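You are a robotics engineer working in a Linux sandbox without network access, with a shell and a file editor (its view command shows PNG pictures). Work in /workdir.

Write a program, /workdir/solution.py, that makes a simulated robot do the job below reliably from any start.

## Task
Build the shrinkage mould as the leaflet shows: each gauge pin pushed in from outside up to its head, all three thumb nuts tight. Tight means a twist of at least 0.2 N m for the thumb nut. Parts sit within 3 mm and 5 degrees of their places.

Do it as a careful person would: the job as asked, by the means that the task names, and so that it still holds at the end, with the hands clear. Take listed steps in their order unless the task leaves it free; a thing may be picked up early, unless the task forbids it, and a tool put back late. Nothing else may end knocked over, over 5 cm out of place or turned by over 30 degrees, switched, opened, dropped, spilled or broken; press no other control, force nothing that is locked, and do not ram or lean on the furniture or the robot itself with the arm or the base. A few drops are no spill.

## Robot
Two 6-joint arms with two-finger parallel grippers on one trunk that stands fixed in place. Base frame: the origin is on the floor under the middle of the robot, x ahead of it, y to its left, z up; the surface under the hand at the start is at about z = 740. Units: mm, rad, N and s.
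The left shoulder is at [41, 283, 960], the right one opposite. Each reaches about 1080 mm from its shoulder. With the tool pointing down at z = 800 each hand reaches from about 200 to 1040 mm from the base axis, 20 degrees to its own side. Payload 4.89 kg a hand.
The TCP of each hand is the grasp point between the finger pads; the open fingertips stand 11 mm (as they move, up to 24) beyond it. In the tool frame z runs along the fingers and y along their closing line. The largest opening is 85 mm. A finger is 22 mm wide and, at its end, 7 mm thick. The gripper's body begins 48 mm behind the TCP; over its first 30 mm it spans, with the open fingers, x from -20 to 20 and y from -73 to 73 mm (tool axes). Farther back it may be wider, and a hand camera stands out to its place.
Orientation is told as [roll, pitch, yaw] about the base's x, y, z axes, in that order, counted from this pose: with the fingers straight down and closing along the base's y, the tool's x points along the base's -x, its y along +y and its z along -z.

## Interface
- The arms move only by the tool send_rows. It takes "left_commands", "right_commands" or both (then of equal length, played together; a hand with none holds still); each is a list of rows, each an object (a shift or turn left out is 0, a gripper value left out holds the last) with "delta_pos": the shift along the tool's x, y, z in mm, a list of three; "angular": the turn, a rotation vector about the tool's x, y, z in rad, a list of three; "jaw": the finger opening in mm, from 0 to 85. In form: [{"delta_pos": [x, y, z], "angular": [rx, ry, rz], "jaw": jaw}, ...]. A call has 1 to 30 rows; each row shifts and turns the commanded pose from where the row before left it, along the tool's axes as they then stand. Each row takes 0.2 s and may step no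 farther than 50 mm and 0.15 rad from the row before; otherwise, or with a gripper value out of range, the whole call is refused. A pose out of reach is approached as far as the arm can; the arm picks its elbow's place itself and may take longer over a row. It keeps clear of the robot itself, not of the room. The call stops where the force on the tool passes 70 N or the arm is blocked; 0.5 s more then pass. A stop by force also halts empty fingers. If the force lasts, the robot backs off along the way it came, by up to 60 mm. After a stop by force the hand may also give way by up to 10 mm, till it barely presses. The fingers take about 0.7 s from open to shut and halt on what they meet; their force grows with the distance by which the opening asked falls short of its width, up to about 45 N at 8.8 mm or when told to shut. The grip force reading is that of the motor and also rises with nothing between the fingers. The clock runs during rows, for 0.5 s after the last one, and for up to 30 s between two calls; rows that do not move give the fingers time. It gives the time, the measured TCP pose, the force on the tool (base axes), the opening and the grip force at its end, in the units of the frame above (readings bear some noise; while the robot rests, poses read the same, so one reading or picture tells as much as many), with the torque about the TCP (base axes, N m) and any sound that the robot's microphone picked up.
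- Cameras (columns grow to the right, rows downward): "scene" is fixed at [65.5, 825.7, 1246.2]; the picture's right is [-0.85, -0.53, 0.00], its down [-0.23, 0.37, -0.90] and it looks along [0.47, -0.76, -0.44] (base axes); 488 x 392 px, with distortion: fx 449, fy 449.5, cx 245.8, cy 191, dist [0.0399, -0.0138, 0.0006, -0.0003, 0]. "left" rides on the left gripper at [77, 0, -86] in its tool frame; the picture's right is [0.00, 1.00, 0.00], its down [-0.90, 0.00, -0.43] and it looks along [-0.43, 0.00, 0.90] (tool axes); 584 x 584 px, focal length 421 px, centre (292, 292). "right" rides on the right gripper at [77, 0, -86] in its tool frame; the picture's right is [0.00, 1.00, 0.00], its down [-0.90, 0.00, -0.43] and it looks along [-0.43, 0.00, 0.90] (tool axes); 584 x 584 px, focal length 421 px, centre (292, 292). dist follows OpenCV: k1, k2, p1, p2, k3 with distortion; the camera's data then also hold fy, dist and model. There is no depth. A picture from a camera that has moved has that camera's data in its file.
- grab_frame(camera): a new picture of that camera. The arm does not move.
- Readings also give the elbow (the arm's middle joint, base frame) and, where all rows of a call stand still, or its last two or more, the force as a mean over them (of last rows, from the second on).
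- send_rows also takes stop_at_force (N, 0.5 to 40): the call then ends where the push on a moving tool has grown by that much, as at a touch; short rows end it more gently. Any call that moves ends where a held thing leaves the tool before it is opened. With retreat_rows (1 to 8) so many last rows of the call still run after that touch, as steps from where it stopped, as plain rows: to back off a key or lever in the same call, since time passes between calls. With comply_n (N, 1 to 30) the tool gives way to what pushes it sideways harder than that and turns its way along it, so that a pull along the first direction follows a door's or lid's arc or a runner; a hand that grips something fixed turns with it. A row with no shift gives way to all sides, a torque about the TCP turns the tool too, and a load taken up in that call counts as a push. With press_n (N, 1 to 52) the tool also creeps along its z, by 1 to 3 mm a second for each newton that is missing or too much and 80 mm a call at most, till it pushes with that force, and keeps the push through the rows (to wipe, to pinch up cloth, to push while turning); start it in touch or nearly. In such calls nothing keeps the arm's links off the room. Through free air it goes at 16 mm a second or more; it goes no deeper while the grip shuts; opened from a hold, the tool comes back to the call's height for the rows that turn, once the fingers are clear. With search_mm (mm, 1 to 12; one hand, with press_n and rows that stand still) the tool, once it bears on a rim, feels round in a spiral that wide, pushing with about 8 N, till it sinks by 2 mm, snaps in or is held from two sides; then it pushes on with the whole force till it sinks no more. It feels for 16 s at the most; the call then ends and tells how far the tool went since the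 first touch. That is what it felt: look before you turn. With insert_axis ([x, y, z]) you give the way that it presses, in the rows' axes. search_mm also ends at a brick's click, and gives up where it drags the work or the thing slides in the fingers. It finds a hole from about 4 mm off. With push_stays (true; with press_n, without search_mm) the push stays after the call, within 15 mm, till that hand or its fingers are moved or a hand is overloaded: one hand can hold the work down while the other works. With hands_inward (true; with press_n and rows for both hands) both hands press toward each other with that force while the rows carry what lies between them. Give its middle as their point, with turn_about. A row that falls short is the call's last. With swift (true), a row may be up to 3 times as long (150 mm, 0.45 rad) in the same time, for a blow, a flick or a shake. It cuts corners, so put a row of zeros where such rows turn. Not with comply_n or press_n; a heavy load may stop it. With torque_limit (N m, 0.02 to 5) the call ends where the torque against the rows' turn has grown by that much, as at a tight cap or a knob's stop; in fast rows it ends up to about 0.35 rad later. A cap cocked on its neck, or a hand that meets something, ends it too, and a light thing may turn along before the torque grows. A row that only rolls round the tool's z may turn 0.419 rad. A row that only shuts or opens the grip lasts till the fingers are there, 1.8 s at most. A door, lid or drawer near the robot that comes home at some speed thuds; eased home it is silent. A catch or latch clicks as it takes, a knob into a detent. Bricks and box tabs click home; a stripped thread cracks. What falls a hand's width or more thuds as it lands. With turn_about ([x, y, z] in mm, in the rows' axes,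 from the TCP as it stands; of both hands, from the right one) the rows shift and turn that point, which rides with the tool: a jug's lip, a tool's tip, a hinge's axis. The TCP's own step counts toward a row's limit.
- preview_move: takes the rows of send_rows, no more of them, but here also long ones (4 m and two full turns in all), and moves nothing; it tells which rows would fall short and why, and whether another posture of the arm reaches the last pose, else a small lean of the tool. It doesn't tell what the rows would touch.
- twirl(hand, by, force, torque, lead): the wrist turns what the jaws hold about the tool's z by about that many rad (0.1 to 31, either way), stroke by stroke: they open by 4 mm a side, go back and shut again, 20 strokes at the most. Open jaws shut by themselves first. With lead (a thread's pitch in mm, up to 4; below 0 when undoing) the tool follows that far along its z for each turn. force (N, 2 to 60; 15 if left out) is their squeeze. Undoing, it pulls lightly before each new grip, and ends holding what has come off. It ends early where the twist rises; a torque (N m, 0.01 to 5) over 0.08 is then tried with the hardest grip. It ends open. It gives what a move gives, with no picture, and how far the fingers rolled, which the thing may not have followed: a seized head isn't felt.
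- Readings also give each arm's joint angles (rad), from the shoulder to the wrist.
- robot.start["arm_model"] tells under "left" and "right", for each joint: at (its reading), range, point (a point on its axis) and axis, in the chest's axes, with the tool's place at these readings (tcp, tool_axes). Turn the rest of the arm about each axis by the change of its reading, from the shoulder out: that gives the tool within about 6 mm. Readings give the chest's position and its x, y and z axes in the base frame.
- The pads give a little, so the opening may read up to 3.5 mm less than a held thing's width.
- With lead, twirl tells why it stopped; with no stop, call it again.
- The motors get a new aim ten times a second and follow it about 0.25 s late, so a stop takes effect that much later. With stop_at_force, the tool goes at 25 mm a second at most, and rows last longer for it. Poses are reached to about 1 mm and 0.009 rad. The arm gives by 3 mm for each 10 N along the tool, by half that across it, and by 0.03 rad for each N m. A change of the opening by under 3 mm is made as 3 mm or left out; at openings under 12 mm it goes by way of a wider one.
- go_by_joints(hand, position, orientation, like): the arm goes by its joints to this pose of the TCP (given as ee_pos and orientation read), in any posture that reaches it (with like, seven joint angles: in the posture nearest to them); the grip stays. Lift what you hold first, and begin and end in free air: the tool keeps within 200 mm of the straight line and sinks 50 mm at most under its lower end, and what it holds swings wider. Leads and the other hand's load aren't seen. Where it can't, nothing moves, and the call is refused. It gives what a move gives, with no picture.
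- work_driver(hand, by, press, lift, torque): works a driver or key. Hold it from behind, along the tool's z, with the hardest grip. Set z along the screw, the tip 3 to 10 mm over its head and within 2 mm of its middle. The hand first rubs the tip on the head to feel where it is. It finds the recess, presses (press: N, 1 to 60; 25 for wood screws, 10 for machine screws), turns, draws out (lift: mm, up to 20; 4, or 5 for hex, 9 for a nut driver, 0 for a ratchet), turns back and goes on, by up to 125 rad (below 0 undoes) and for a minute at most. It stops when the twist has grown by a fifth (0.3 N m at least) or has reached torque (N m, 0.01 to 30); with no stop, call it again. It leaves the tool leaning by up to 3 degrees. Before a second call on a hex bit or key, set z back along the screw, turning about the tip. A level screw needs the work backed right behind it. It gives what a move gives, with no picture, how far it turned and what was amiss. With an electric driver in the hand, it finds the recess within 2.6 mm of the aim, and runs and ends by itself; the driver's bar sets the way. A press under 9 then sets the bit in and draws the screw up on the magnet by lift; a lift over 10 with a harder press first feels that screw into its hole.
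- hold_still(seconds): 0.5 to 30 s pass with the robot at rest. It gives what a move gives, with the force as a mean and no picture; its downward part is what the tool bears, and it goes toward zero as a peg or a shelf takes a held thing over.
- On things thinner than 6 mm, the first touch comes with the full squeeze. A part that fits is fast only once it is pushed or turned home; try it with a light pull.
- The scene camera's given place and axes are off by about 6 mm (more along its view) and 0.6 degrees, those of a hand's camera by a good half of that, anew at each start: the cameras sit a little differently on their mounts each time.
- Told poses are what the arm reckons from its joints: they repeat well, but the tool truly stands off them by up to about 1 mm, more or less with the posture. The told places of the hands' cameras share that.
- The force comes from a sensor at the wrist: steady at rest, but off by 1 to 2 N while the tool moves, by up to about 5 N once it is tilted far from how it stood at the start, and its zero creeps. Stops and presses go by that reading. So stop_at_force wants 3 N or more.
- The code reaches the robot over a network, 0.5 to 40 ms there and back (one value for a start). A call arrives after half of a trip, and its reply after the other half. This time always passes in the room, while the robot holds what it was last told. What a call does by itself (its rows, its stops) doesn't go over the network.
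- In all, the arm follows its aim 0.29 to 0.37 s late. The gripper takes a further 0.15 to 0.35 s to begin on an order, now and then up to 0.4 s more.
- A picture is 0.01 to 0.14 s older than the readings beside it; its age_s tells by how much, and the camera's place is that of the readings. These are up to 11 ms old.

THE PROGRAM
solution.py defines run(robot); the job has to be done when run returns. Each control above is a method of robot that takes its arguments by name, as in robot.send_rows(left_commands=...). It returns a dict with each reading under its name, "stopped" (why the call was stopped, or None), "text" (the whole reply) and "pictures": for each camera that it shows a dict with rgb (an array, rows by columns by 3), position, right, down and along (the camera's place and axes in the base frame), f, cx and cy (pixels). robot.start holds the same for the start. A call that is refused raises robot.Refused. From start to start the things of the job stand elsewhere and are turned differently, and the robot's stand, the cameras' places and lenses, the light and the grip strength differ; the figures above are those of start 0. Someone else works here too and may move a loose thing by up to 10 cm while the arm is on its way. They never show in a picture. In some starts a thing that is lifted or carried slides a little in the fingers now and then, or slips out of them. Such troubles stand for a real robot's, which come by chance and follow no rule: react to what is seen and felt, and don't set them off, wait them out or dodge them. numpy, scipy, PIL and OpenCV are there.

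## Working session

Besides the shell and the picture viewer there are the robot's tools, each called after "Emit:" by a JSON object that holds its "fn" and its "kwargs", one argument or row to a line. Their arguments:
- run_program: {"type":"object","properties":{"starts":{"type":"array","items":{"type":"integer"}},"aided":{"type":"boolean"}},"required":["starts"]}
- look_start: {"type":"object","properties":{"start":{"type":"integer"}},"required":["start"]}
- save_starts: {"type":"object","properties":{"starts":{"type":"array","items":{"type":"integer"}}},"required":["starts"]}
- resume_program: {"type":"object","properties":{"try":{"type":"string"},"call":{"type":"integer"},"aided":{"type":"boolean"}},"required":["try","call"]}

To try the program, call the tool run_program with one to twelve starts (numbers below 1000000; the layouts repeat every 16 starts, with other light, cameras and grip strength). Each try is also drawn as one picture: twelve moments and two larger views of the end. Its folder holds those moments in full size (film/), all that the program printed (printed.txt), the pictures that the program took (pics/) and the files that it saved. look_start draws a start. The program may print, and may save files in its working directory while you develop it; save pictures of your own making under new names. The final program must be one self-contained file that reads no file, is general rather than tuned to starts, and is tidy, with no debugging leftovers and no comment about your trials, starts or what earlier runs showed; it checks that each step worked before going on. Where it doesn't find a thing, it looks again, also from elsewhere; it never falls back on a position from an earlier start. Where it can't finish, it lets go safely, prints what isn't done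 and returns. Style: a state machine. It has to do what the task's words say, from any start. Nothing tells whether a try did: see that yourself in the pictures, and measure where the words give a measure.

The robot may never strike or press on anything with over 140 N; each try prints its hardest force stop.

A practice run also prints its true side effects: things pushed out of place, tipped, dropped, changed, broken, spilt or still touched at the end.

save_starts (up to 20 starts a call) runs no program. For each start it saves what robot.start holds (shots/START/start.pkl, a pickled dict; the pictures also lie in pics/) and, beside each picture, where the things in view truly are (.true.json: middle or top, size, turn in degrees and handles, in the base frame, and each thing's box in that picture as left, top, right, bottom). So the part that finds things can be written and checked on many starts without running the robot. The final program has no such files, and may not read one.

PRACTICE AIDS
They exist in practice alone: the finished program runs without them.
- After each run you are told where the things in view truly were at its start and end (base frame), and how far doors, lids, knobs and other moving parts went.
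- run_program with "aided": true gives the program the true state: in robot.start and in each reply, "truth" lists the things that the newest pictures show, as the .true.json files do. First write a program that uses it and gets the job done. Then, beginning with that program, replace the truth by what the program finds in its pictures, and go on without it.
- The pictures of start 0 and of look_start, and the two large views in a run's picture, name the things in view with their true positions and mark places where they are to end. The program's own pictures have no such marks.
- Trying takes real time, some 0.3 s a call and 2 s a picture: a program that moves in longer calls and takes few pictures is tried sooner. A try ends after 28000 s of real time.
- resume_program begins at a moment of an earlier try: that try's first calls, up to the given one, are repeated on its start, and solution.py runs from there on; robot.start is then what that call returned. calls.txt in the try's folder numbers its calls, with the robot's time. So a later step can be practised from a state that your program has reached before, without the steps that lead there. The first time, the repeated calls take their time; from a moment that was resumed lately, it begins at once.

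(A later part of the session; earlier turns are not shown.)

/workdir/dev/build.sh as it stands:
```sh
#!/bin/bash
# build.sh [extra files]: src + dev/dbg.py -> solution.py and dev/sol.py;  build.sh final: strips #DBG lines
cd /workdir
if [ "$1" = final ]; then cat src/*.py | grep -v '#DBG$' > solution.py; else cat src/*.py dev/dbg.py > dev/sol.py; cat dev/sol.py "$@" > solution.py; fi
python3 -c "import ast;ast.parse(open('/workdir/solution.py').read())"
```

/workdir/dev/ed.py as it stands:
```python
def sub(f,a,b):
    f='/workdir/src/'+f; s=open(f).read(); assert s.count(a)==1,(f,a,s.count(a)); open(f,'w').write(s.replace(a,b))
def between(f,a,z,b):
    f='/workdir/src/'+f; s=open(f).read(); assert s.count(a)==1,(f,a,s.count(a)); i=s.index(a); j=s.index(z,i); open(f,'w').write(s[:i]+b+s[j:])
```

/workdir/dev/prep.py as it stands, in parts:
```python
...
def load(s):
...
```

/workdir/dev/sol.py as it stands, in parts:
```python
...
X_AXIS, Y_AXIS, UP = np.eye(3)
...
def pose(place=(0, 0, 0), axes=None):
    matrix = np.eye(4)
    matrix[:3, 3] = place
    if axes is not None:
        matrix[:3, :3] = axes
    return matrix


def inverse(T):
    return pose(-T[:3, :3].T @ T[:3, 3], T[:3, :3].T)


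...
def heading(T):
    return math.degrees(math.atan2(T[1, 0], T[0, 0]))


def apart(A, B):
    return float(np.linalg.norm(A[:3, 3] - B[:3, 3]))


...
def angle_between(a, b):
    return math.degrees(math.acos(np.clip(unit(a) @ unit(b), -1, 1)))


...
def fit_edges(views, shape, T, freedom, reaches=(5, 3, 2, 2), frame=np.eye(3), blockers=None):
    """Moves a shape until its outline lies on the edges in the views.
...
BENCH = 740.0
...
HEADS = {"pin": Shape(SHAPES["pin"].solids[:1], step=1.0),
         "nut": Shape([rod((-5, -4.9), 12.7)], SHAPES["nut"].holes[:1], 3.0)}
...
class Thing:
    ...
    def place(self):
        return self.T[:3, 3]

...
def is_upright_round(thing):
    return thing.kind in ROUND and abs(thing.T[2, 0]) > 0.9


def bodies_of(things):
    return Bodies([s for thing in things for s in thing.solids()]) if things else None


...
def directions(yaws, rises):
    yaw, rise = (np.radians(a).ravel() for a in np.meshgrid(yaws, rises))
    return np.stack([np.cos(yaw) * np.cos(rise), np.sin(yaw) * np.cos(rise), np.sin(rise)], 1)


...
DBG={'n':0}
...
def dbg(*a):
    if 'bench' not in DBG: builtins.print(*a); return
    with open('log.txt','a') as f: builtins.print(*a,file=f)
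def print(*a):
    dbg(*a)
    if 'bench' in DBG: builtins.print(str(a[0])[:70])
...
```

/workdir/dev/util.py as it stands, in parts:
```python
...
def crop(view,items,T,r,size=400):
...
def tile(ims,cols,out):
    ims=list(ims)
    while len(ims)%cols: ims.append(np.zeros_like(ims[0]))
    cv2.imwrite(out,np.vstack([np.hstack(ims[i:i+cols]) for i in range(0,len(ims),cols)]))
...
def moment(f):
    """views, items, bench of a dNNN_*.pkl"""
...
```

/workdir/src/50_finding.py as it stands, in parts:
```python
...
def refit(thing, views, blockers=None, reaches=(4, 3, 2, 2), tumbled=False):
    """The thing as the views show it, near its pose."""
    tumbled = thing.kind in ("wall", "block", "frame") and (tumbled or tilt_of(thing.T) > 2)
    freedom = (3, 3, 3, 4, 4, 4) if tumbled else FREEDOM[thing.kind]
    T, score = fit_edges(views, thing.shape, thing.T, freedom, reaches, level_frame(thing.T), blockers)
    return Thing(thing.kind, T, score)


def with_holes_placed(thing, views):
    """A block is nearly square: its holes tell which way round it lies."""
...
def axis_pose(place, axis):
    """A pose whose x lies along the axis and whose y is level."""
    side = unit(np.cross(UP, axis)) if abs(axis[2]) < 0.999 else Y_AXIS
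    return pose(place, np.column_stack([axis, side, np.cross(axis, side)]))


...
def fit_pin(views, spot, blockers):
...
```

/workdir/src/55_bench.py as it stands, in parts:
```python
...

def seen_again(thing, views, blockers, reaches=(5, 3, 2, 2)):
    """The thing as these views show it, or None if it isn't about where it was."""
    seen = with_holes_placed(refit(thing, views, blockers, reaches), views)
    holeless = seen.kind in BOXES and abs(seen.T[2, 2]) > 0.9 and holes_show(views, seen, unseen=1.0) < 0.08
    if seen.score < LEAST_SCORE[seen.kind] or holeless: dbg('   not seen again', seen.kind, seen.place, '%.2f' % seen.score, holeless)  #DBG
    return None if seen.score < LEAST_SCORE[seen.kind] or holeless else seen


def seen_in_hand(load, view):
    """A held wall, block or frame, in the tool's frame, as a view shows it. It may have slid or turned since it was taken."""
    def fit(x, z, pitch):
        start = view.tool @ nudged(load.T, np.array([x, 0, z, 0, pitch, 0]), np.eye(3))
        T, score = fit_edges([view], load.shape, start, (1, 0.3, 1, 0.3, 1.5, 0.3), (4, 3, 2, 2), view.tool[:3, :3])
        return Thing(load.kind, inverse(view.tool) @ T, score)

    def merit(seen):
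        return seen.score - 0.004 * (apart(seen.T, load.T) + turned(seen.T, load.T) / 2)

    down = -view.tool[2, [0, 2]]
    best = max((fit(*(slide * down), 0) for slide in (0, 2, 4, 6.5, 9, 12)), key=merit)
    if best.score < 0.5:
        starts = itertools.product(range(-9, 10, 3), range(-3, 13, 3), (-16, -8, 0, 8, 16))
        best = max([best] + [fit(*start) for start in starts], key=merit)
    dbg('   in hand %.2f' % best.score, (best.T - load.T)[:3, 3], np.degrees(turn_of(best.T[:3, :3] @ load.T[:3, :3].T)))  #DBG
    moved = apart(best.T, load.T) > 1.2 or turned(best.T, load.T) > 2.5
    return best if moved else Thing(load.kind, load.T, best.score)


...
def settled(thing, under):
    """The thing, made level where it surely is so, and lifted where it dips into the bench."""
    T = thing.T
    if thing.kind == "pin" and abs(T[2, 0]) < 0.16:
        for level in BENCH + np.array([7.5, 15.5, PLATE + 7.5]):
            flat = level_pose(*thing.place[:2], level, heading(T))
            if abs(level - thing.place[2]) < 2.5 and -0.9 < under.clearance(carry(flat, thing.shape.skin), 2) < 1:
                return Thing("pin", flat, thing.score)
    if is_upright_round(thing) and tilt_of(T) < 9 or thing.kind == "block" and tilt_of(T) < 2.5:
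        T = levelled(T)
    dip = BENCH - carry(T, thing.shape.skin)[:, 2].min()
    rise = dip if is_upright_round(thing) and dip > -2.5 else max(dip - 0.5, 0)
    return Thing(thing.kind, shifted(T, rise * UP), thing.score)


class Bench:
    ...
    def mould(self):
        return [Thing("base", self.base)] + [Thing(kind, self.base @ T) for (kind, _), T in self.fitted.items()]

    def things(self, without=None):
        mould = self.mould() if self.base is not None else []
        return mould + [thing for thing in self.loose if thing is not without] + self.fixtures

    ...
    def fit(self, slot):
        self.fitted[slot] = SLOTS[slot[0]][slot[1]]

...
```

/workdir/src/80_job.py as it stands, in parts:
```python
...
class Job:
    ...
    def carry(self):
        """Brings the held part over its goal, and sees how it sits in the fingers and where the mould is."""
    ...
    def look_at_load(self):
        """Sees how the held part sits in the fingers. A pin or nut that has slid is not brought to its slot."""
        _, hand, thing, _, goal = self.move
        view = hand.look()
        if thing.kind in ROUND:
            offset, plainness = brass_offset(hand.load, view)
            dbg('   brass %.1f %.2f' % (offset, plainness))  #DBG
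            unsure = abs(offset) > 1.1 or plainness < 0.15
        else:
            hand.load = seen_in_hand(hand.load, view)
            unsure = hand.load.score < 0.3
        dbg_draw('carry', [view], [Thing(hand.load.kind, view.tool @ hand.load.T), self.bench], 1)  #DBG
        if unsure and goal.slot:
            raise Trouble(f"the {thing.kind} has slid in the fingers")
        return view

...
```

```bash
cd /workdir && grep -B3 "fingers met something" runs/011_start46/log.txt | cut -c1-330; grep "^   tray" runs/011_start46/log.txt; grep -n "def fit_edges" -A48 src/30_views.py; grep -n "^def refit" -A22 src/50_finding.py
```

```text
   MOVE left pin at [538. 460. 753.] -> [550. 155. 748.] cost 7.4 grip 4.7 open 23 held [-6.5 -0.  19.3] lean 22/0 cpu 99
[pick]
   call {'stop_at_force': 6} stopped in row 8 (left hand): the force on the tool changed by as much as was asked; the commanded pose now lies on the row's line, as far along as the tool got [-1.3 -1.8 -0.4] 23.6
pick: the fingers met something on their way to the pin
--
   MOVE left pin at [538. 459. 751.] -> [550. 155. 748.] cost 11.3 grip 6.8 open 23 held [-6.5  0.  21. ] lean 21/0 cpu 111
[pick]
   call {'stop_at_force': 6} stopped in row 8 (left hand): the force on the tool changed by as much as was asked; the commanded pose now lies on the row's line, as far along as the tool got [-2.  -2.2  1.2] 23.2
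pick: the fingers met something on their way to the pin
   tray 0.82 [569.15 400.32 740.  ] yaw 90 rise 0.0
   tray 0.75 [ 568.7  -199.87  740.  ] yaw -90 rise 0.0
147:def fit_edges(views, shape, T, freedom, reaches=(5, 3, 2, 2), frame=np.eye(3), blockers=None):
148-    """Moves a shape until its outline lies on the edges in the views.
149-
150-    `freedom` holds how far it may be expected to shift and turn (mm, degrees) along the frame's
151-    axes. Gives the pose and the share of the outline that the pictures bear out."""
152-    freedom = np.asarray(freedom, float)
153-    total = np.zeros(6)
154-    for reach in reaches:
155-        slopes, offsets, weights = [], [], []
156-        for view in views:
157-            found = seek_edges(view, shape, T, reach, blockers)
158-            if found is not None:
159-                p, normal, offset, sharp = found
160-                uv = view.project(carry(T, p))
161-                slopes.append(np.stack([((view.project(carry(nudged(T, 0.01 * e, frame), p)) - uv) * normal).sum(1)
162-                                        for e in np.eye(6)], 1) * (100 * freedom))
163-                offsets.append(offset)
164-                weights.append(sharp)
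165-        if not offsets:
166-            return T, 0.0
167-        J, r, w = np.vstack(slopes), np.concatenate(offsets), np.concatenate(weights)
168-        step = np.zeros(6)
169-        for scale in (reach, reach / 2, reach / 3, reach / 4, reach / 4):
170-            trust = w / (1 + ((r - J @ step) / scale) ** 2) ** 2
171-            step = np.linalg.solve(J.T @ (J * trust[:, None]) + np.eye(6), J.T @ (trust * r) - total)
172-        total += step
173-        T = nudged(T, step * freedom, frame)
174-    return T, float((w * np.exp(-0.5 * (r - J @ step) ** 2)).sum() / max(len(w), 30))
225:def refit(thing, views, blockers=None, reaches=(4, 3, 2, 2), tumbled=False):
226-    """The thing as the views show it, near its pose."""
227-    tumbled = thing.kind in ("wall", "block", "frame") and (tumbled or tilt_of(thing.T) > 2)
228-    freedom = (3, 3, 3, 4, 4, 4) if tumbled else FREEDOM[thing.kind]
229-    T, score = fit_edges(views, thing.shape, thing.T, freedom, reaches, level_frame(thing.T), blockers)
230-    return Thing(thing.kind, T, score)
231-
232-
233-def with_holes_placed(thing, views):
234-    """A block is nearly square: its holes tell which way round it lies."""
235-    if thing.kind != "block":
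236-        return thing
237-    other = Thing("block", thing.T @ pose(axes=about(Y_AXIS, 90)), thing.score)
238-    lacking = [0.1 * (abs(t.T[2, 2]) > 0.8) for t in (thing, other)]
239-    return other if holes_show(views, other) - lacking[1] > holes_show(views, thing) - lacking[0] + 0.02 else thing
240-
241-
242-class StrayEdges:
243-    """The edges in a view that no known thing accounts for, sorted by their direction."""
244-
245-    DIRECTIONS = 12
246-
247-    def __init__(self, view, known, area):
```

View /workdir/runs/011_start46/d062_inspect.jpg

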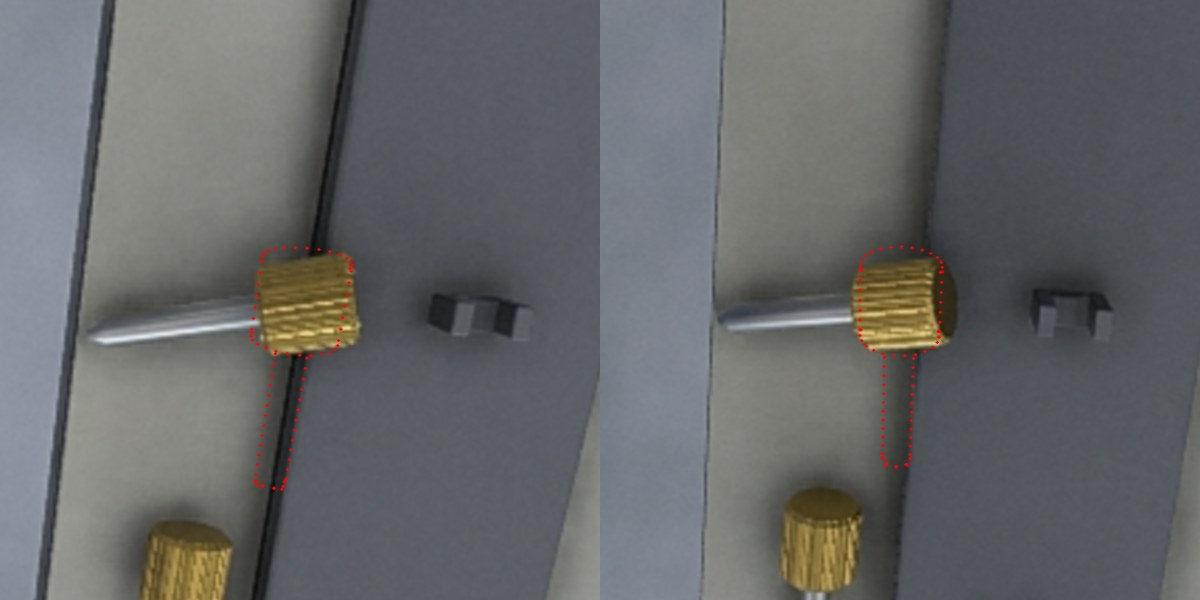

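```bash
cd /workdir && sed -n '/^def brassy/,/^def find_frame\|^def greenest/p' src/50_finding.py | head -130; sed -n '/^def seek_edges/,/^def fit_edges/p' src/30_views.py; grep -n "^FREEDOM" -A3 src/50_finding.py; cat dev/util.py | sed -n '/^def moment/,/^def [a-z]*(/p' | head -30
```

```text
def brassy(view):
    return np.clip((view.brass - 0.25) / 0.3, 0, 1)


def brass_spots(views, area):
    """Places on the bench where a pin's head or a nut may be."""
    plan, spots = Plan(views, area, 1.5), []
    for z in (BENCH + 12, BENCH + 28, BENCH + 60):
        cover = cv2.GaussianBlur(plan.mean(brassy, z)[0], (0, 0), 4.5 / plan.cell)
        peaks = (cover > 0.45) & (cover == cv2.dilate(cover, np.ones((9, 9))))
        spots += [(value, np.r_[xy, z]) for value, xy in zip(cover[peaks], plan.xy[peaks])]
    kept = []
    for _, spot in sorted(spots, key=lambda s: -s[0] + s[1][2] / 400):
        if all(np.linalg.norm((spot - other)[:2]) > 11 for other in kept):
            kept.append(spot)
    return kept


def across(view, points, axes):
    """Directions square to the axes and to the view's sight lines."""
    return unit(np.cross(axes, points - view.eye))


def mean_in_views(views, values_in):
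    """Mean over the views of what values_in(view) gives as (values, where they count)."""
    total, count = 0, 0
    for view in views:
        values, shown = values_in(view)
        total, count = total + values * shown, count + shown
    return total / np.maximum(count, 1)


def axis_pose(place, axis):
    """A pose whose x lies along the axis and whose y is level."""
    side = unit(np.cross(UP, axis)) if abs(axis[2]) < 0.999 else Y_AXIS
    return pose(place, np.column_stack([axis, side, np.cross(axis, side)]))


def directions(yaws, rises):
    yaw, rise = (np.radians(a).ravel() for a in np.meshgrid(yaws, rises))
    return np.stack([np.cos(yaw) * np.cos(rise), np.sin(yaw) * np.cos(rise), np.sin(rise)], 1)


def brass_match(views, shape, places, axes):
    """How well a round part's brass, and no other brass beside it, shows at each of these poses."""
    rods = [(s.T[0, 3] + k * s.half[2], s.half[0]) for s in shape.solids if s.look == "brass" for k in (-0.6, 0.6)]
    along, radius = (np.repeat(column, 5) for column in np.array(rods).T)
    out = np.tile([-1, 0, 0, 0, 1], len(rods)) * 3 + np.tile([-1, -0.7, 0, 0.7, 1], len(rods)) * radius
    wanted = np.tile([-1, 1, 1, 1, -1], len(rods))

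    def values_in(view):
        spine = places[:, None] + along[:, None] * axes[:, None]
        uv = view.project(spine + out[:, None] * across(view, spine, axes[:, None]))
        return (2 * sample(brassy(view), uv) - 1) * wanted, sample(view.open, uv) > 0.99

    return mean_in_views(views, values_in).mean(1)


def shaft_match(views, places, axes):
    """How plainly a pin's steel shaft shows from each of these heads along each of these axes."""
    along, out = np.arange(13, 35, 3.0), np.arange(-4.5, 4.6, 1.5)

    def values_in(view):
        spine = places[:, None] + along[:, None] * axes[:, None]
        uv = view.project(spine[:, :, None] + out[:, None] * across(view, spine, axes[:, None])[:, :, None])
        light = sample(view.light, uv)
        bar = light - (light[..., :1] + (light[..., -1:] - light[..., :1]) * np.linspace(0, 1, len(out)))
        usual = np.median(bar, axis=1)
        steady = np.ptp(usual, axis=1) - 1.5 * np.abs(bar - usual[:, None]).mean((1, 2))
        steady -= 0.5 * np.abs(np.median(light[..., 0] - light[..., -1], axis=1))
        return np.minimum(steady, 0.6) - sample(brassy(view), uv).mean((1, 2)), (sample(view.open, uv) > 0.99).all((1, 2))

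    return mean_in_views(views, values_in)


def fit_nut(views, spot, blockers):
    shape = SHAPES["nut"]
    axes = np.vstack([directions(range(0, 360, 12), [-6]), -UP, UP])
    steps = np.array(list(itertools.product(range(-15, 16, 3), range(-15, 16, 3), [0])))
    places = (spot + steps)[:, None] + 0 * axes
    places[..., 2] = max(spot[2] - 12, BENCH) + np.r_[np.full(len(axes) - 2, 13.5), 30, 5]
    places, axes = places.reshape(-1, 3), np.tile(axes, (len(steps), 1))
    match = brass_match(views, shape, places, axes)
    fits = []
    for upright in (False, True):
        best = np.where((np.abs(axes[:, 2]) > 0.9) == upright, match, -1).argmax()
        if match[best] > 0.4:
            fits.append(refit(Thing("nut", axis_pose(places[best], axes[best])), views, blockers, (6, 4, 3, 2)))
    return max(fits, key=lambda thing: thing.score, default=None)


def fit_pin(views, spot, blockers):
    shape = SHAPES["pin"]
    steps = np.array(list(itertools.product(range(-4, 5, 2), range(-4, 5, 2), range(-4, 17, 4))))
    heads = np.repeat(spot + steps, 2, axis=0)
    match = brass_match(views, shape, heads, np.tile(np.eye(3)[:2], (len(steps), 1))).reshape(-1, 2).mean(1)
    head = (spot + steps)[(match - 0.004 * steps[:, 2]).argmax()]
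    head = fit_edges(views, HEADS["pin"], pose(head), (3, 3, 2, 0, 0, 0), (5, 3), blockers=blockers)[0][:3, 3]
    axes = np.vstack([directions(range(0, 360, 4), (-10, 0, 10, 22, 35, 50, 70)), UP])
    plain = shaft_match(views, head + 0 * axes, axes) - 0.08 * np.abs(axes[:, 2])
    if plain.max() < 0.04:
        return None
    return refit(Thing("pin", axis_pose(head, axes[plain.argmax()])), views, blockers, (3, 2, 2))


def find_brass(views, area, blockers=None):
    """Thumb nuts and gauge pins."""
    spots = [(spot, near) for spot in brass_spots(views, area) if (near := facing(views, pose(spot), 3))]
    nuts = distinct(filter(None, (fit_nut(near, spot, blockers) for spot, near in spots)), 18, 0.45)
    taken = bodies_of(nuts)
    pins = (fit_pin(near, spot, blockers) for spot, near in spots
            if taken is None or taken.clearance(spot[None], 9) > 5)
    return nuts + distinct(filter(None, pins), 12, 0.35)


def greenest_pose(views, T):
def seek_edges(view, shape, T, reach, blockers):
    """Looks across a shape's outline for the picture's edges.

    Gives the outline's points, their normals in the picture, the offsets of the edges found
    (pixels) and how sharp each one is (0 to 1)."""
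    p, t, inner, look = shape.outline(carry(inverse(T), view.eye))
    world = carry(T, p)
    uv = view.project(world)
    along = view.project(carry(T, p + 0.1 * t)) - uv
    usable = view.within(uv, 3) & (np.linalg.norm(along, axis=1) > 0.02)
    usable &= ~view.fingers.hide(view.eye, world, 0.3, 0.995)
    if blockers is not None:
        usable &= ~blockers.hide(view.eye, world, until=0.99)
    if not usable.any():
        return None
    p, uv, look, along = p[usable], uv[usable], look[usable], unit(along[usable])
    normal = along[:, ::-1] * (1, -1)
    normal *= np.where(((uv - view.project(carry(T, inner[usable]))) * normal).sum(1) < 0, -1, 1)[:, None]
    steps = np.arange(-reach - 1.5, reach + 1.51, 0.5)
    grid = (uv[:, None, None] + steps[:, None, None] * normal[:, None, None]
            + np.array([-1.2, 0, 1.2])[:, None] * along[:, None, None])
    colour = sample(view.colour, grid).mean(2)
    rise = colour[:, 4:] - colour[:, :-4]
    level = np.maximum(colour.mean((1, 2)), 25)[:, None]
    slope = np.sqrt((rise ** 2).mean(2)) / level
    signed = look >= LOOKS.index("hole")
    slope[signed] = (rise.mean(2) / level)[signed]
    golden = look == LOOKS.index("brass")
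    if golden.any():
        brass = sample(view.brass, grid[golden]).mean(2)
        slope[golden] = (brass[:, :-4] - brass[:, 4:]) * 0.6
    steps = steps[3:-3]
    before, here, after = slope[:, :-2], slope[:, 1:-1], slope[:, 2:]
    peaks = np.where((here >= before) & (here > after) & (here > 0), here, 0)
    best = (np.sqrt(peaks) * np.exp(-0.5 * (steps / (0.8 * reach)) ** 2)).argmax(1)
    rows = np.arange(len(p))
    a, b, c = before[rows, best], here[rows, best], after[rows, best]
    offset = steps[best] + 0.5 * np.clip(0.5 * (a - c) / np.minimum(a - 2 * b + c, -1e-6), -0.5, 0.5)
    sharp = np.clip((peaks[rows, best] - 0.025) / 0.08, 0, 1)
    return p, normal, offset, sharp


def nudged(T, change, frame):
    """T, shifted and turned about its own origin by six amounts (mm, degrees) along a frame's axes."""
    return pose(T[:3, 3] + frame @ change[:3], turn(frame @ np.radians(change[3:])) @ T[:3, :3])


def fit_edges(views, shape, T, freedom, reaches=(5, 3, 2, 2), frame=np.eye(3), blockers=None):
210:FREEDOM = {"wall": (3, 3, 3, 0.3, 2, 2), "block": (3, 3, 3, 0.5, 0.5, 4), "frame": (4, 4, 1, 0, 0, 2),
211-           "pin": (3, 3, 3, 0, 6, 8), "nut": (3, 3, 3, 0, 5, 8), "tray": (4, 4, 0, 0, 0, 2),
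212-           "rack": (4, 4, 0, 0, 0, 2), "leaflet": (6, 6, 0, 0, 0, 2), "base": (4, 4, 0.5, 0, 0, 2)}
213-
def moment(f):
    """views, items, bench of a dNNN_*.pkl"""
    import pickle
    vs,items,b=pickle.load(open(f,'rb')); views=[]
    for d in vs:
        c=Camera(); c.mount,c.gains=d['mount'],d['gains']; T=d['told']
        views.append(View(dict(rgb=cv2.imdecode(d['png'],1),f=d['f'],cx=d['centre'][0]+.5,cy=d['centre'][1]+.5,right=T[:3,0],down=T[:3,1],along=T[:3,2],position=T[:3,3]),c,d['jaw']))
    def un(t):
        if t[0]!='bench': return Thing(*t)
        B=Bench(); B.base,B.fitted,B.loose,B.fixtures,B.spots=t[1],t[2],[un(x) for x in t[3]],[un(x) for x in t[4]],t[5]; return B
    return views,[un(t) for t in items],un(b)
def state(f):
```

```bash
cd /workdir && cp -r src src_bak4 && cat > /tmp/e1.py <<'EOF'
import sys; sys.path.insert(0,'dev')
from ed import sub, between
# pins: several shaft directions
sub('50_finding.py','''    if plain.max() < 0.04:
        return None
    return refit(Thing("pin", axis_pose(head, axes[plain.argmax()])), views, blockers, (3, 2, 2))
''','''    fits, least = [], max(0.04, 0.3 * plain.max())
    while plain.max() >= least and len(fits) < 3:
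        axis = axes[plain.argmax()]
        fits.append((refit(Thing("pin", axis_pose(head, axis)), views, blockers, (3, 2, 2)), plain.max()))
        plain[axes @ axis > 0.8] = 0
    return max(fits, key=lambda fit: fit[0].score + 0.5 * fit[1], default=(None,))[0]
''')
sub('55_bench.py','''    seen = with_holes_placed(refit(thing, views, blockers, reaches), views)
''','''    seen = with_holes_placed(refit(thing, views, blockers, reaches), views)
    afresh = fit_pin(views, seen.place - 4 * UP, blockers) if seen.kind == "pin" else None
    if afresh and afresh.score > seen.score + 0.05 and apart(afresh.T, seen.T) < 12:
        dbg('   afresh %.2f %.2f' % (seen.score, afresh.score), (afresh.T - seen.T)[:3, 3], angle_between(afresh.T[:3, 0], seen.T[:3, 0]))  #DBG
        seen = afresh
''')
sub('55_bench.py','''def seen_in_hand(load, view):
''','''def seen_in_hand(load, view, blockers):
''')
sub('55_bench.py','''        T, score = fit_edges([view], load.shape, start, (1, 0.3, 1, 0.3, 1.5, 0.3), (4, 3, 2, 2), view.tool[:3, :3])
''','''        freedom = (1, 0.3, 1, 0.3, 1.5, 0.3)
        T, score = fit_edges([view], load.shape, start, freedom, (4, 3, 2, 2), view.tool[:3, :3], blockers)
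''')
sub('80_job.py','hand.load = seen_in_hand(hand.load, view)','hand.load = seen_in_hand(hand.load, view, bodies_of(self.bench.mould()))')
sub('55_bench.py','''    dip = BENCH - carry(T, thing.shape.skin)[:, 2].min()
    rise = dip if is_upright_round(thing) and dip > -2.5 else max(dip - 0.5, 0)
''','''    dip = BENCH - carry(T, thing.shape.skin)[:, 2].min()
    rise = dip if T is not thing.T and dip > -2.5 else max(dip - 0.5, 0)
''')
EOF
python3 /tmp/e1.py && dev/build.sh && cat > /tmp/t1.py <<'EOF'
import sys,glob; sys.path.insert(0,'dev')
from util import *
for f in ['runs/011_start27/d019_carry.pkl','runs/011_start28/d021_carry.pkl']:
    views,items,b=moment(f); v=views[0]
    held=pose((0,0,18.4),np.rint((inverse(v.tool)@items[0].T)[:3,:3]))
    for bl in (None,bodies_of(b.mould())):
        seen_in_hand(Thing('block',held),v,bl)
for f in sorted(glob.glob('runs/011_*/d*_inspect.pkl')):
    views,items,b=moment(f)
    if items[0].kind!='pin': continue
    t=items[0]; own=min(b.loose,key=lambda x:apart(x.T,t.T))
    print(f[5:],end=' '); s=seen_again(own,views,bodies_of(b.things(own)),(7,5,3,2,2)); print('%.2f'%s.score if s else None)
EOF
python3 /tmp/t1.py 2>&1 | awk '/inspect.pkl [0-9.]*$/{printf "%s ",$2; next} {print "\n" $0}'
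```

```text
   in hand 0.49 [ 2.8  -0.23 -2.86] [-0.04  0.65 -0.07]

   in hand 0.60 [-0.01  0.04 -0.34] [ 0.01 -1.25  0.07]

   in hand 0.43 [ 5.3   0.28 -4.15] [ 0.06 -1.44  0.01]

   in hand 0.67 [-0.08 -0.05  0.77] [-0.02 -2.1  -0.01]

Traceback (most recent call last):

  File "/tmp/t1.py", line 12, in <module>

    print(f[5:],end=' '); s=seen_again(own,views,bodies_of(b.things(own)),(7,5,3,2,2)); print('%.2f'%s.score if s else None)

    ~~~~~^^^^^^^^^^^^^^^

TypeError: print() got an unexpected keyword argument 'end'
```

```bash
cd /workdir && sed -i "s/^from util import \*/from util import *\nfrom builtins import print/" /tmp/t1.py && python3 /tmp/t1.py 2>&1 | awk '/inspect.pkl [0-9.]*$/{printf "%s ",$2; next} {print "\n" $0}' | grep -v "^$" | tail -n +5
```

```text
0.70 0.84 0.61 0.65 0.70 0.62 0.63 0.65 0.65 0.65 0.76 0.77 0.65 0.66 
011_start28/d058_inspect.pkl    afresh 0.51 0.59 [-0.19 -0.32 -1.02] 3.6497051493576835
0.59
011_start28/d063_inspect.pkl    afresh 0.25 0.46 [-0.42 -1.68 -4.31] 30.24533209896571
0.46
0.54 0.63 0.73 0.70 0.63 0.51 0.62 0.60 
011_start29/d056_inspect.pkl    afresh 0.44 0.57 [ 1.36 -0.03 -2.88] 30.637530366053213
0.57
0.68 0.65 0.67 0.71 0.69 0.70 0.59 
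011_start31/d057_inspect.pkl    afresh 0.64 0.78 [-0.07  0.57  0.5 ] 1.7684649722939703
0.78
0.57 0.62 0.65 0.68 0.66 0.64 0.59 0.63 0.49 0.53 0.62 0.60 0.70 0.51 0.64 0.69 0.59 0.68 0.72 0.75 0.75 0.58 0.55 0.80 0.68 0.69 0.88 0.63 0.77 0.57 0.65 0.66 0.64 0.60 0.79 0.56 0.70 0.68 0.83 0.77 0.72 0.59 0.79 
011_start46/d062_inspect.pkl    afresh 0.55 0.69 [ 1.19 -0.81 -1.63] 76.4289495212734
0.69
0.64 0.73 0.45 
011_start46/d074_inspect.pkl    afresh 0.41 0.56 [-0.06  0.29  4.33] 71.08379514066944
0.56
011_start46/d077_inspect.pkl    afresh 0.14 0.71 [ 2.76  1.83 -2.85] 85.11751520864895
0.71
0.75 0.75 0.63 
```

```bash
cd /workdir && cat > /tmp/t2.py <<'EOF'
import sys,glob; sys.path.insert(0,'dev')
from util import *
from builtins import print
ims=[]
for f in ['runs/011_start28/d063_inspect.pkl','runs/011_start29/d056_inspect.pkl','runs/011_start46/d072_inspect.pkl']:
    views,items,b=moment(f)
    t=items[0]; own=min(b.loose,key=lambda x:apart(x.T,t.T))
    s=seen_again(own,views,bodies_of(b.things(own)),(7,5,3,2,2)); print(s.place,s.T[:3,0])
    ims+=[crop(v,[(s.shape,s.T)],s.T,55,380) for v in views]
tile([ims[i] for i in (0,2,4,1,3,5)],3,'/tmp/v.png')
EOF
python3 /tmp/t2.py
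```

```text
   afresh 0.25 0.46 [-0.42 -1.68 -4.31] 30.24533209896571
[ 641.72 -457.25  744.12] [-0.19 -0.98  0.04]
   afresh 0.44 0.57 [ 1.36 -0.03 -2.88] 30.637530366053213
[607.93  46.79 745.52] [-0.98  0.14 -0.13]
[538.49 458.93 750.67] [ 0.06 -0.99 -0.1 ]
```

View /tmp/v.png

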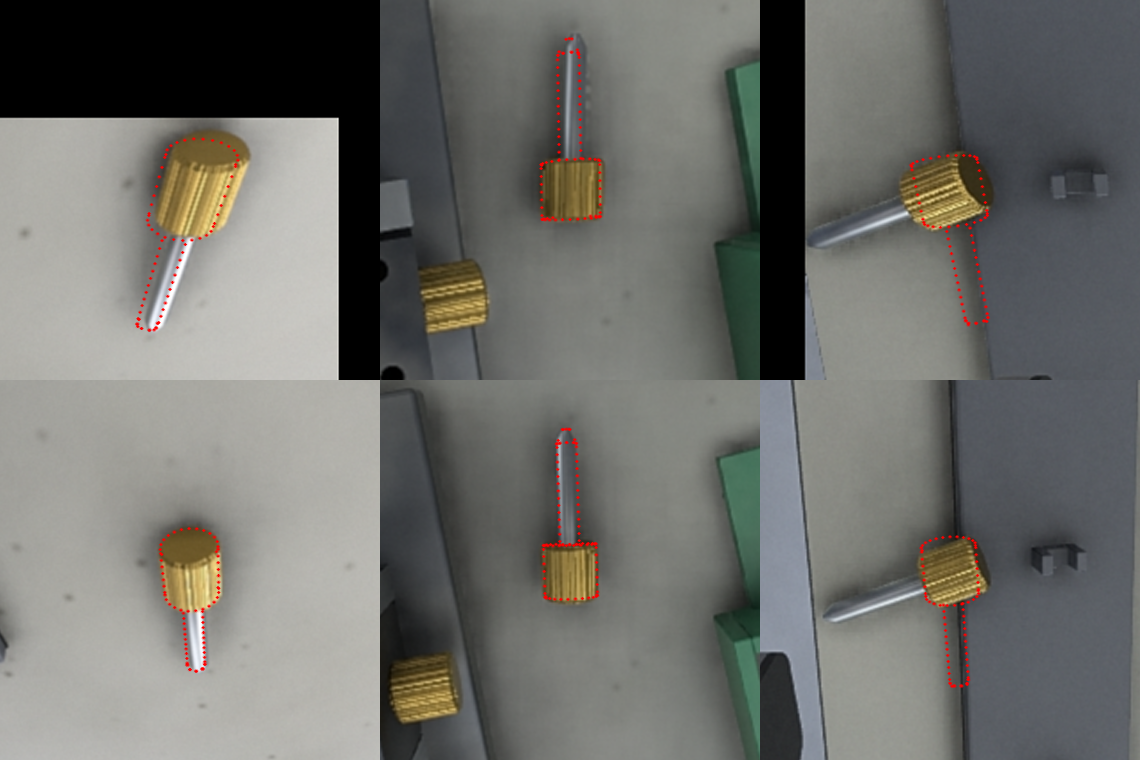

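```bash
cd /workdir && cat > /tmp/e2.py <<'EOF'
import sys; sys.path.insert(0,'dev')
from ed import sub, between
sub('50_finding.py','(-10, 0, 10, 22, 35, 50, 70)','(-22, -10, 0, 10, 22, 35, 50, 70)')
sub('50_finding.py','''    head = fit_edges(views, HEADS["pin"], pose(head), (3, 3, 2, 0, 0, 0), (5, 3), blockers=blockers)[0][:3, 3]
''','''    head = fit_edges(views, HEADS["pin"], pose(head), (3, 3, 2, 0, 0, 0), (5, 3), blockers=blockers)[0][:3, 3]
    head[2] = max(head[2], BENCH + 7.5)
''')
sub('55_bench.py','fit_pin(views, seen.place - 4 * UP, blockers)','fit_pin(views, np.r_[seen.place[:2], max(seen.place[2] - 4, BENCH + 10)], blockers)')
EOF
python3 /tmp/e2.py; dev/build.sh; python3 /tmp/t2.py;  python3 /tmp/t1.py 2>&1 | awk '/inspect.pkl [0-9.]*$/{printf "%s ",$2; next} {print "\n" $0}' | grep -v "^$" | tail -n +5
```

```text
   afresh 0.25 0.70 [ 0.33  1.51 -0.62] 30.979945092025215
[ 642.46 -454.07  747.8 ] [-0.19 -0.98  0.03]
[606.56  46.83 748.4 ] [-0.91  0.13  0.4 ]
[538.49 458.93 750.67] [ 0.06 -0.99 -0.1 ]
0.70 0.84 0.61 0.65 0.70 0.62 0.63 0.65 0.65 0.65 0.76 0.77 0.65 0.66 
011_start28/d058_inspect.pkl    afresh 0.51 0.59 [-0.19 -0.32 -1.02] 3.6497051493576835
0.59
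011_start28/d063_inspect.pkl    afresh 0.25 0.70 [ 0.33  1.51 -0.62] 30.979945092025215
0.70
0.54 0.63 0.73 0.70 0.63 0.51 0.62 0.60 0.44 0.68 0.65 0.67 0.71 0.69 0.70 0.59 
011_start31/d057_inspect.pkl    afresh 0.64 0.72 [ 0.34  0.6  -0.64] 5.994854323767259
0.72
0.57 0.62 0.65 0.68 0.66 0.64 0.59 0.63 0.49 0.53 0.62 0.60 0.70 0.51 0.64 0.69 0.59 0.68 0.72 0.75 0.75 0.58 0.55 0.80 0.68 0.69 0.88 0.63 0.77 0.57 0.65 0.66 0.64 0.60 0.79 0.56 0.70 0.68 0.83 0.77 0.72 0.59 0.79 
011_start46/d062_inspect.pkl    afresh 0.55 0.69 [ 1.09 -0.85 -1.7 ] 76.33236955959255
0.69
0.64 0.73 0.45 
011_start46/d074_inspect.pkl    afresh 0.41 0.52 [-0.09  0.94  4.82] 68.78160900756323
0.52
011_start46/d077_inspect.pkl    afresh 0.14 0.65 [ 2.77  2.   -2.38] 85.87888208544189
0.65
011_start46/d079_inspect.pkl    afresh 0.75 0.81 [-0.42  0.59  2.23] 4.332305423463222
0.81
0.75 0.63 
```

View /tmp/v.png

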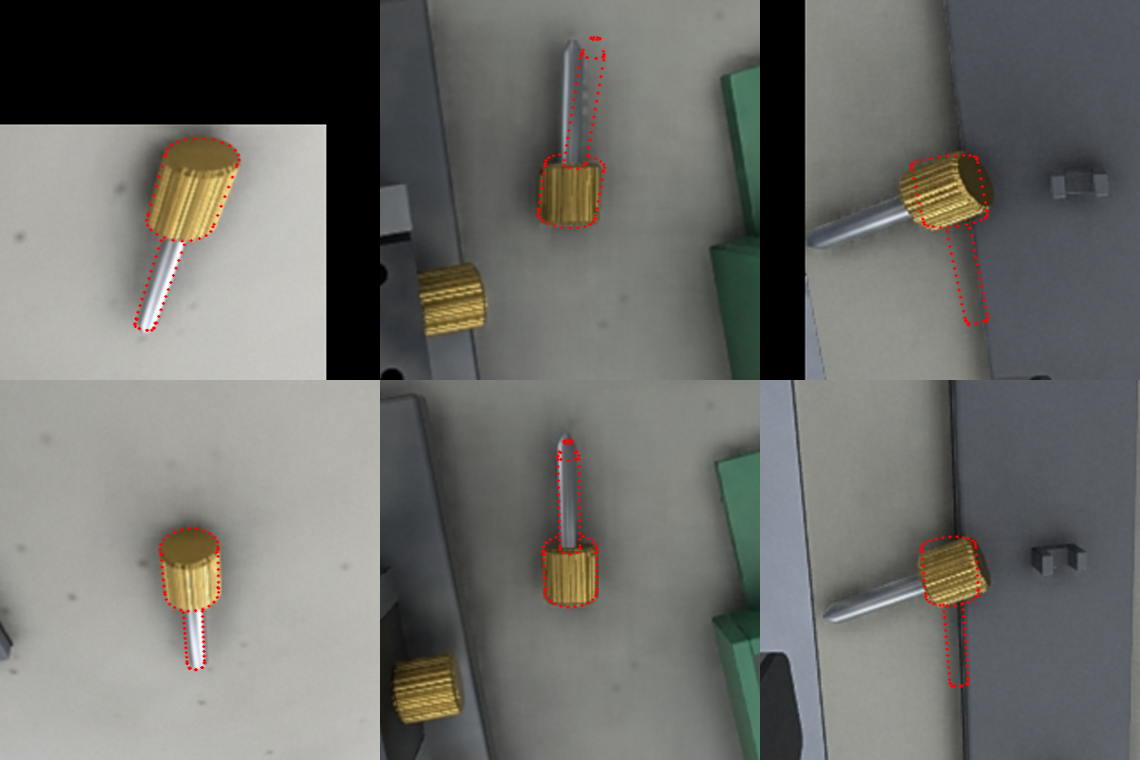

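```bash
cd /workdir && cat > /tmp/e3.py <<'EOF'
import sys; sys.path.insert(0,'dev')
from ed import sub, between
between('55_bench.py','    afresh = fit_pin(','    holeless =','''    if seen.kind == "pin" and 0.1 < seen.score < 0.62:
        old = seen  #DBG
        axes = directions(heading(seen.T) + np.arange(0, 360, 15), (-18, 0))
        fits = [refit(Thing("pin", axis_pose(thing.place, axis)), views, blockers, reaches) for axis in axes]
        seen = max([seen] + fits, key=lambda fit: fit.score + 0.04 * (fit is seen) - 0.02 * dip_of(fit).clip(0))
        if seen is not old: dbg('   afresh %.2f %.2f' % (old.score, seen.score), (seen.T - old.T)[:3, 3], angle_between(old.T[:3, 0], seen.T[:3, 0]))  #DBG
''')
sub('55_bench.py','''def seen_again(''','''def dip_of(thing):
    """How far a thing would reach down into the bench."""
    return BENCH - carry(thing.T, thing.shape.skin)[:, 2].min()


def seen_again(''')
sub('55_bench.py','''    dip = BENCH - carry(T, thing.shape.skin)[:, 2].min()
''','''    dip = dip_of(Thing(thing.kind, T))
''')
EOF
python3 /tmp/e3.py; sed -n 8,32p src/55_bench.py; dev/build.sh; time python3 /tmp/t2.py;  python3 /tmp/t1.py 2>&1 | awk '/inspect.pkl [0-9.]*$/{printf "%s ",$2; next} {print "\n" $0}' | grep -v "^$" | tail -n +5
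```

```text
def dip_of(thing):
    """How far a thing would reach down into the bench."""
    return BENCH - carry(thing.T, thing.shape.skin)[:, 2].min()


def seen_again(thing, views, blockers, reaches=(5, 3, 2, 2)):
    """The thing as these views show it, or None if it isn't about where it was."""
    seen = with_holes_placed(refit(thing, views, blockers, reaches), views)
    if seen.kind == "pin" and 0.1 < seen.score < 0.62:
        old = seen  #DBG
        axes = directions(heading(seen.T) + np.arange(0, 360, 15), (-18, 0))
        fits = [refit(Thing("pin", axis_pose(thing.place, axis)), views, blockers, reaches) for axis in axes]
        seen = max([seen] + fits, key=lambda fit: fit.score + 0.04 * (fit is seen) - 0.02 * dip_of(fit).clip(0))
        if seen is not old: dbg('   afresh %.2f %.2f' % (old.score, seen.score), (seen.T - old.T)[:3, 3], angle_between(old.T[:3, 0], seen.T[:3, 0]))  #DBG
    holeless = seen.kind in BOXES and abs(seen.T[2, 2]) > 0.9 and holes_show(views, seen, unseen=1.0) < 0.08
    if seen.score < LEAST_SCORE[seen.kind] or holeless: dbg('   not seen again', seen.kind, seen.place, '%.2f' % seen.score, holeless)  #DBG
    return None if seen.score < LEAST_SCORE[seen.kind] or holeless else seen


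def seen_in_hand(load, view, blockers):
    """A held wall, block or frame, in the tool's frame, as a view shows it. It may have slid or turned since it was taken."""
    def fit(x, z, pitch):
        start = view.tool @ nudged(load.T, np.array([x, 0, z, 0, pitch, 0]), np.eye(3))
   afresh 0.25 0.65 [ 0.33  1.38 -0.6 ] 35.413378270545394
[ 642.46 -454.2   747.83] [-0.16 -0.99 -0.05]
   afresh 0.44 0.61 [ 0.66 -0.17  0.48] 22.655614081343376
[607.23  46.66 748.88] [-0.99  0.14  0.01]
   afresh 0.45 0.74 [-0.13  0.74  3.21] 72.6149661264024
[538.35 459.67 753.88] [-0.91 -0.33 -0.25]
0.70 0.84 0.61 0.65 0.70 0.62 0.63 0.65 0.65 0.65 0.76 0.77 0.65 0.66 
011_start28/d058_inspect.pkl    afresh 0.51 0.57 [-0.13 -0.11 -0.27] 9.366653894623017
0.57
011_start28/d063_inspect.pkl    afresh 0.25 0.65 [ 0.33  1.38 -0.6 ] 35.413378270545394
0.65
0.54 0.63 0.73 0.70 0.63 0.51 0.62 0.60 
011_start29/d056_inspect.pkl    afresh 0.44 0.61 [ 0.66 -0.17  0.48] 22.655614081343376
0.61
0.68 0.65 0.67 0.71 0.69 0.70 0.59 0.64 0.57 0.62 0.65 0.68 0.66 0.64 0.59 0.63 0.49 0.53 0.62 0.60 0.70 0.51 0.64 0.69 0.59 0.68 0.72 0.75 0.75 0.58 0.55 0.80 0.68 0.69 0.88 0.63 0.77 0.57 0.65 0.66 0.64 
011_start42/d075_inspect.pkl    afresh 0.60 0.64 [ 0.59 -0.02  2.82] 2.1593308198674177
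0.64
0.79 0.56 0.70 0.68 0.83 0.77 0.72 0.59 0.79 
011_start46/d062_inspect.pkl    afresh 0.55 0.73 [0.82 0.21 1.91] 73.80157025541492
0.73
0.64 0.73 
011_start46/d072_inspect.pkl    afresh 0.45 0.74 [-0.13  0.74  3.21] 72.6149661264024
0.74
011_start46/d074_inspect.pkl    afresh 0.41 0.60 [-0.42  0.12  4.58] 71.27751992703507
0.60
011_start46/d077_inspect.pkl    afresh 0.14 0.71 [ 2.79  1.78 -2.79] 85.00839862231007
0.71
0.75 0.75 0.63 
real	0m9.976s
user	0m10.096s
sys	0m0.100s
```

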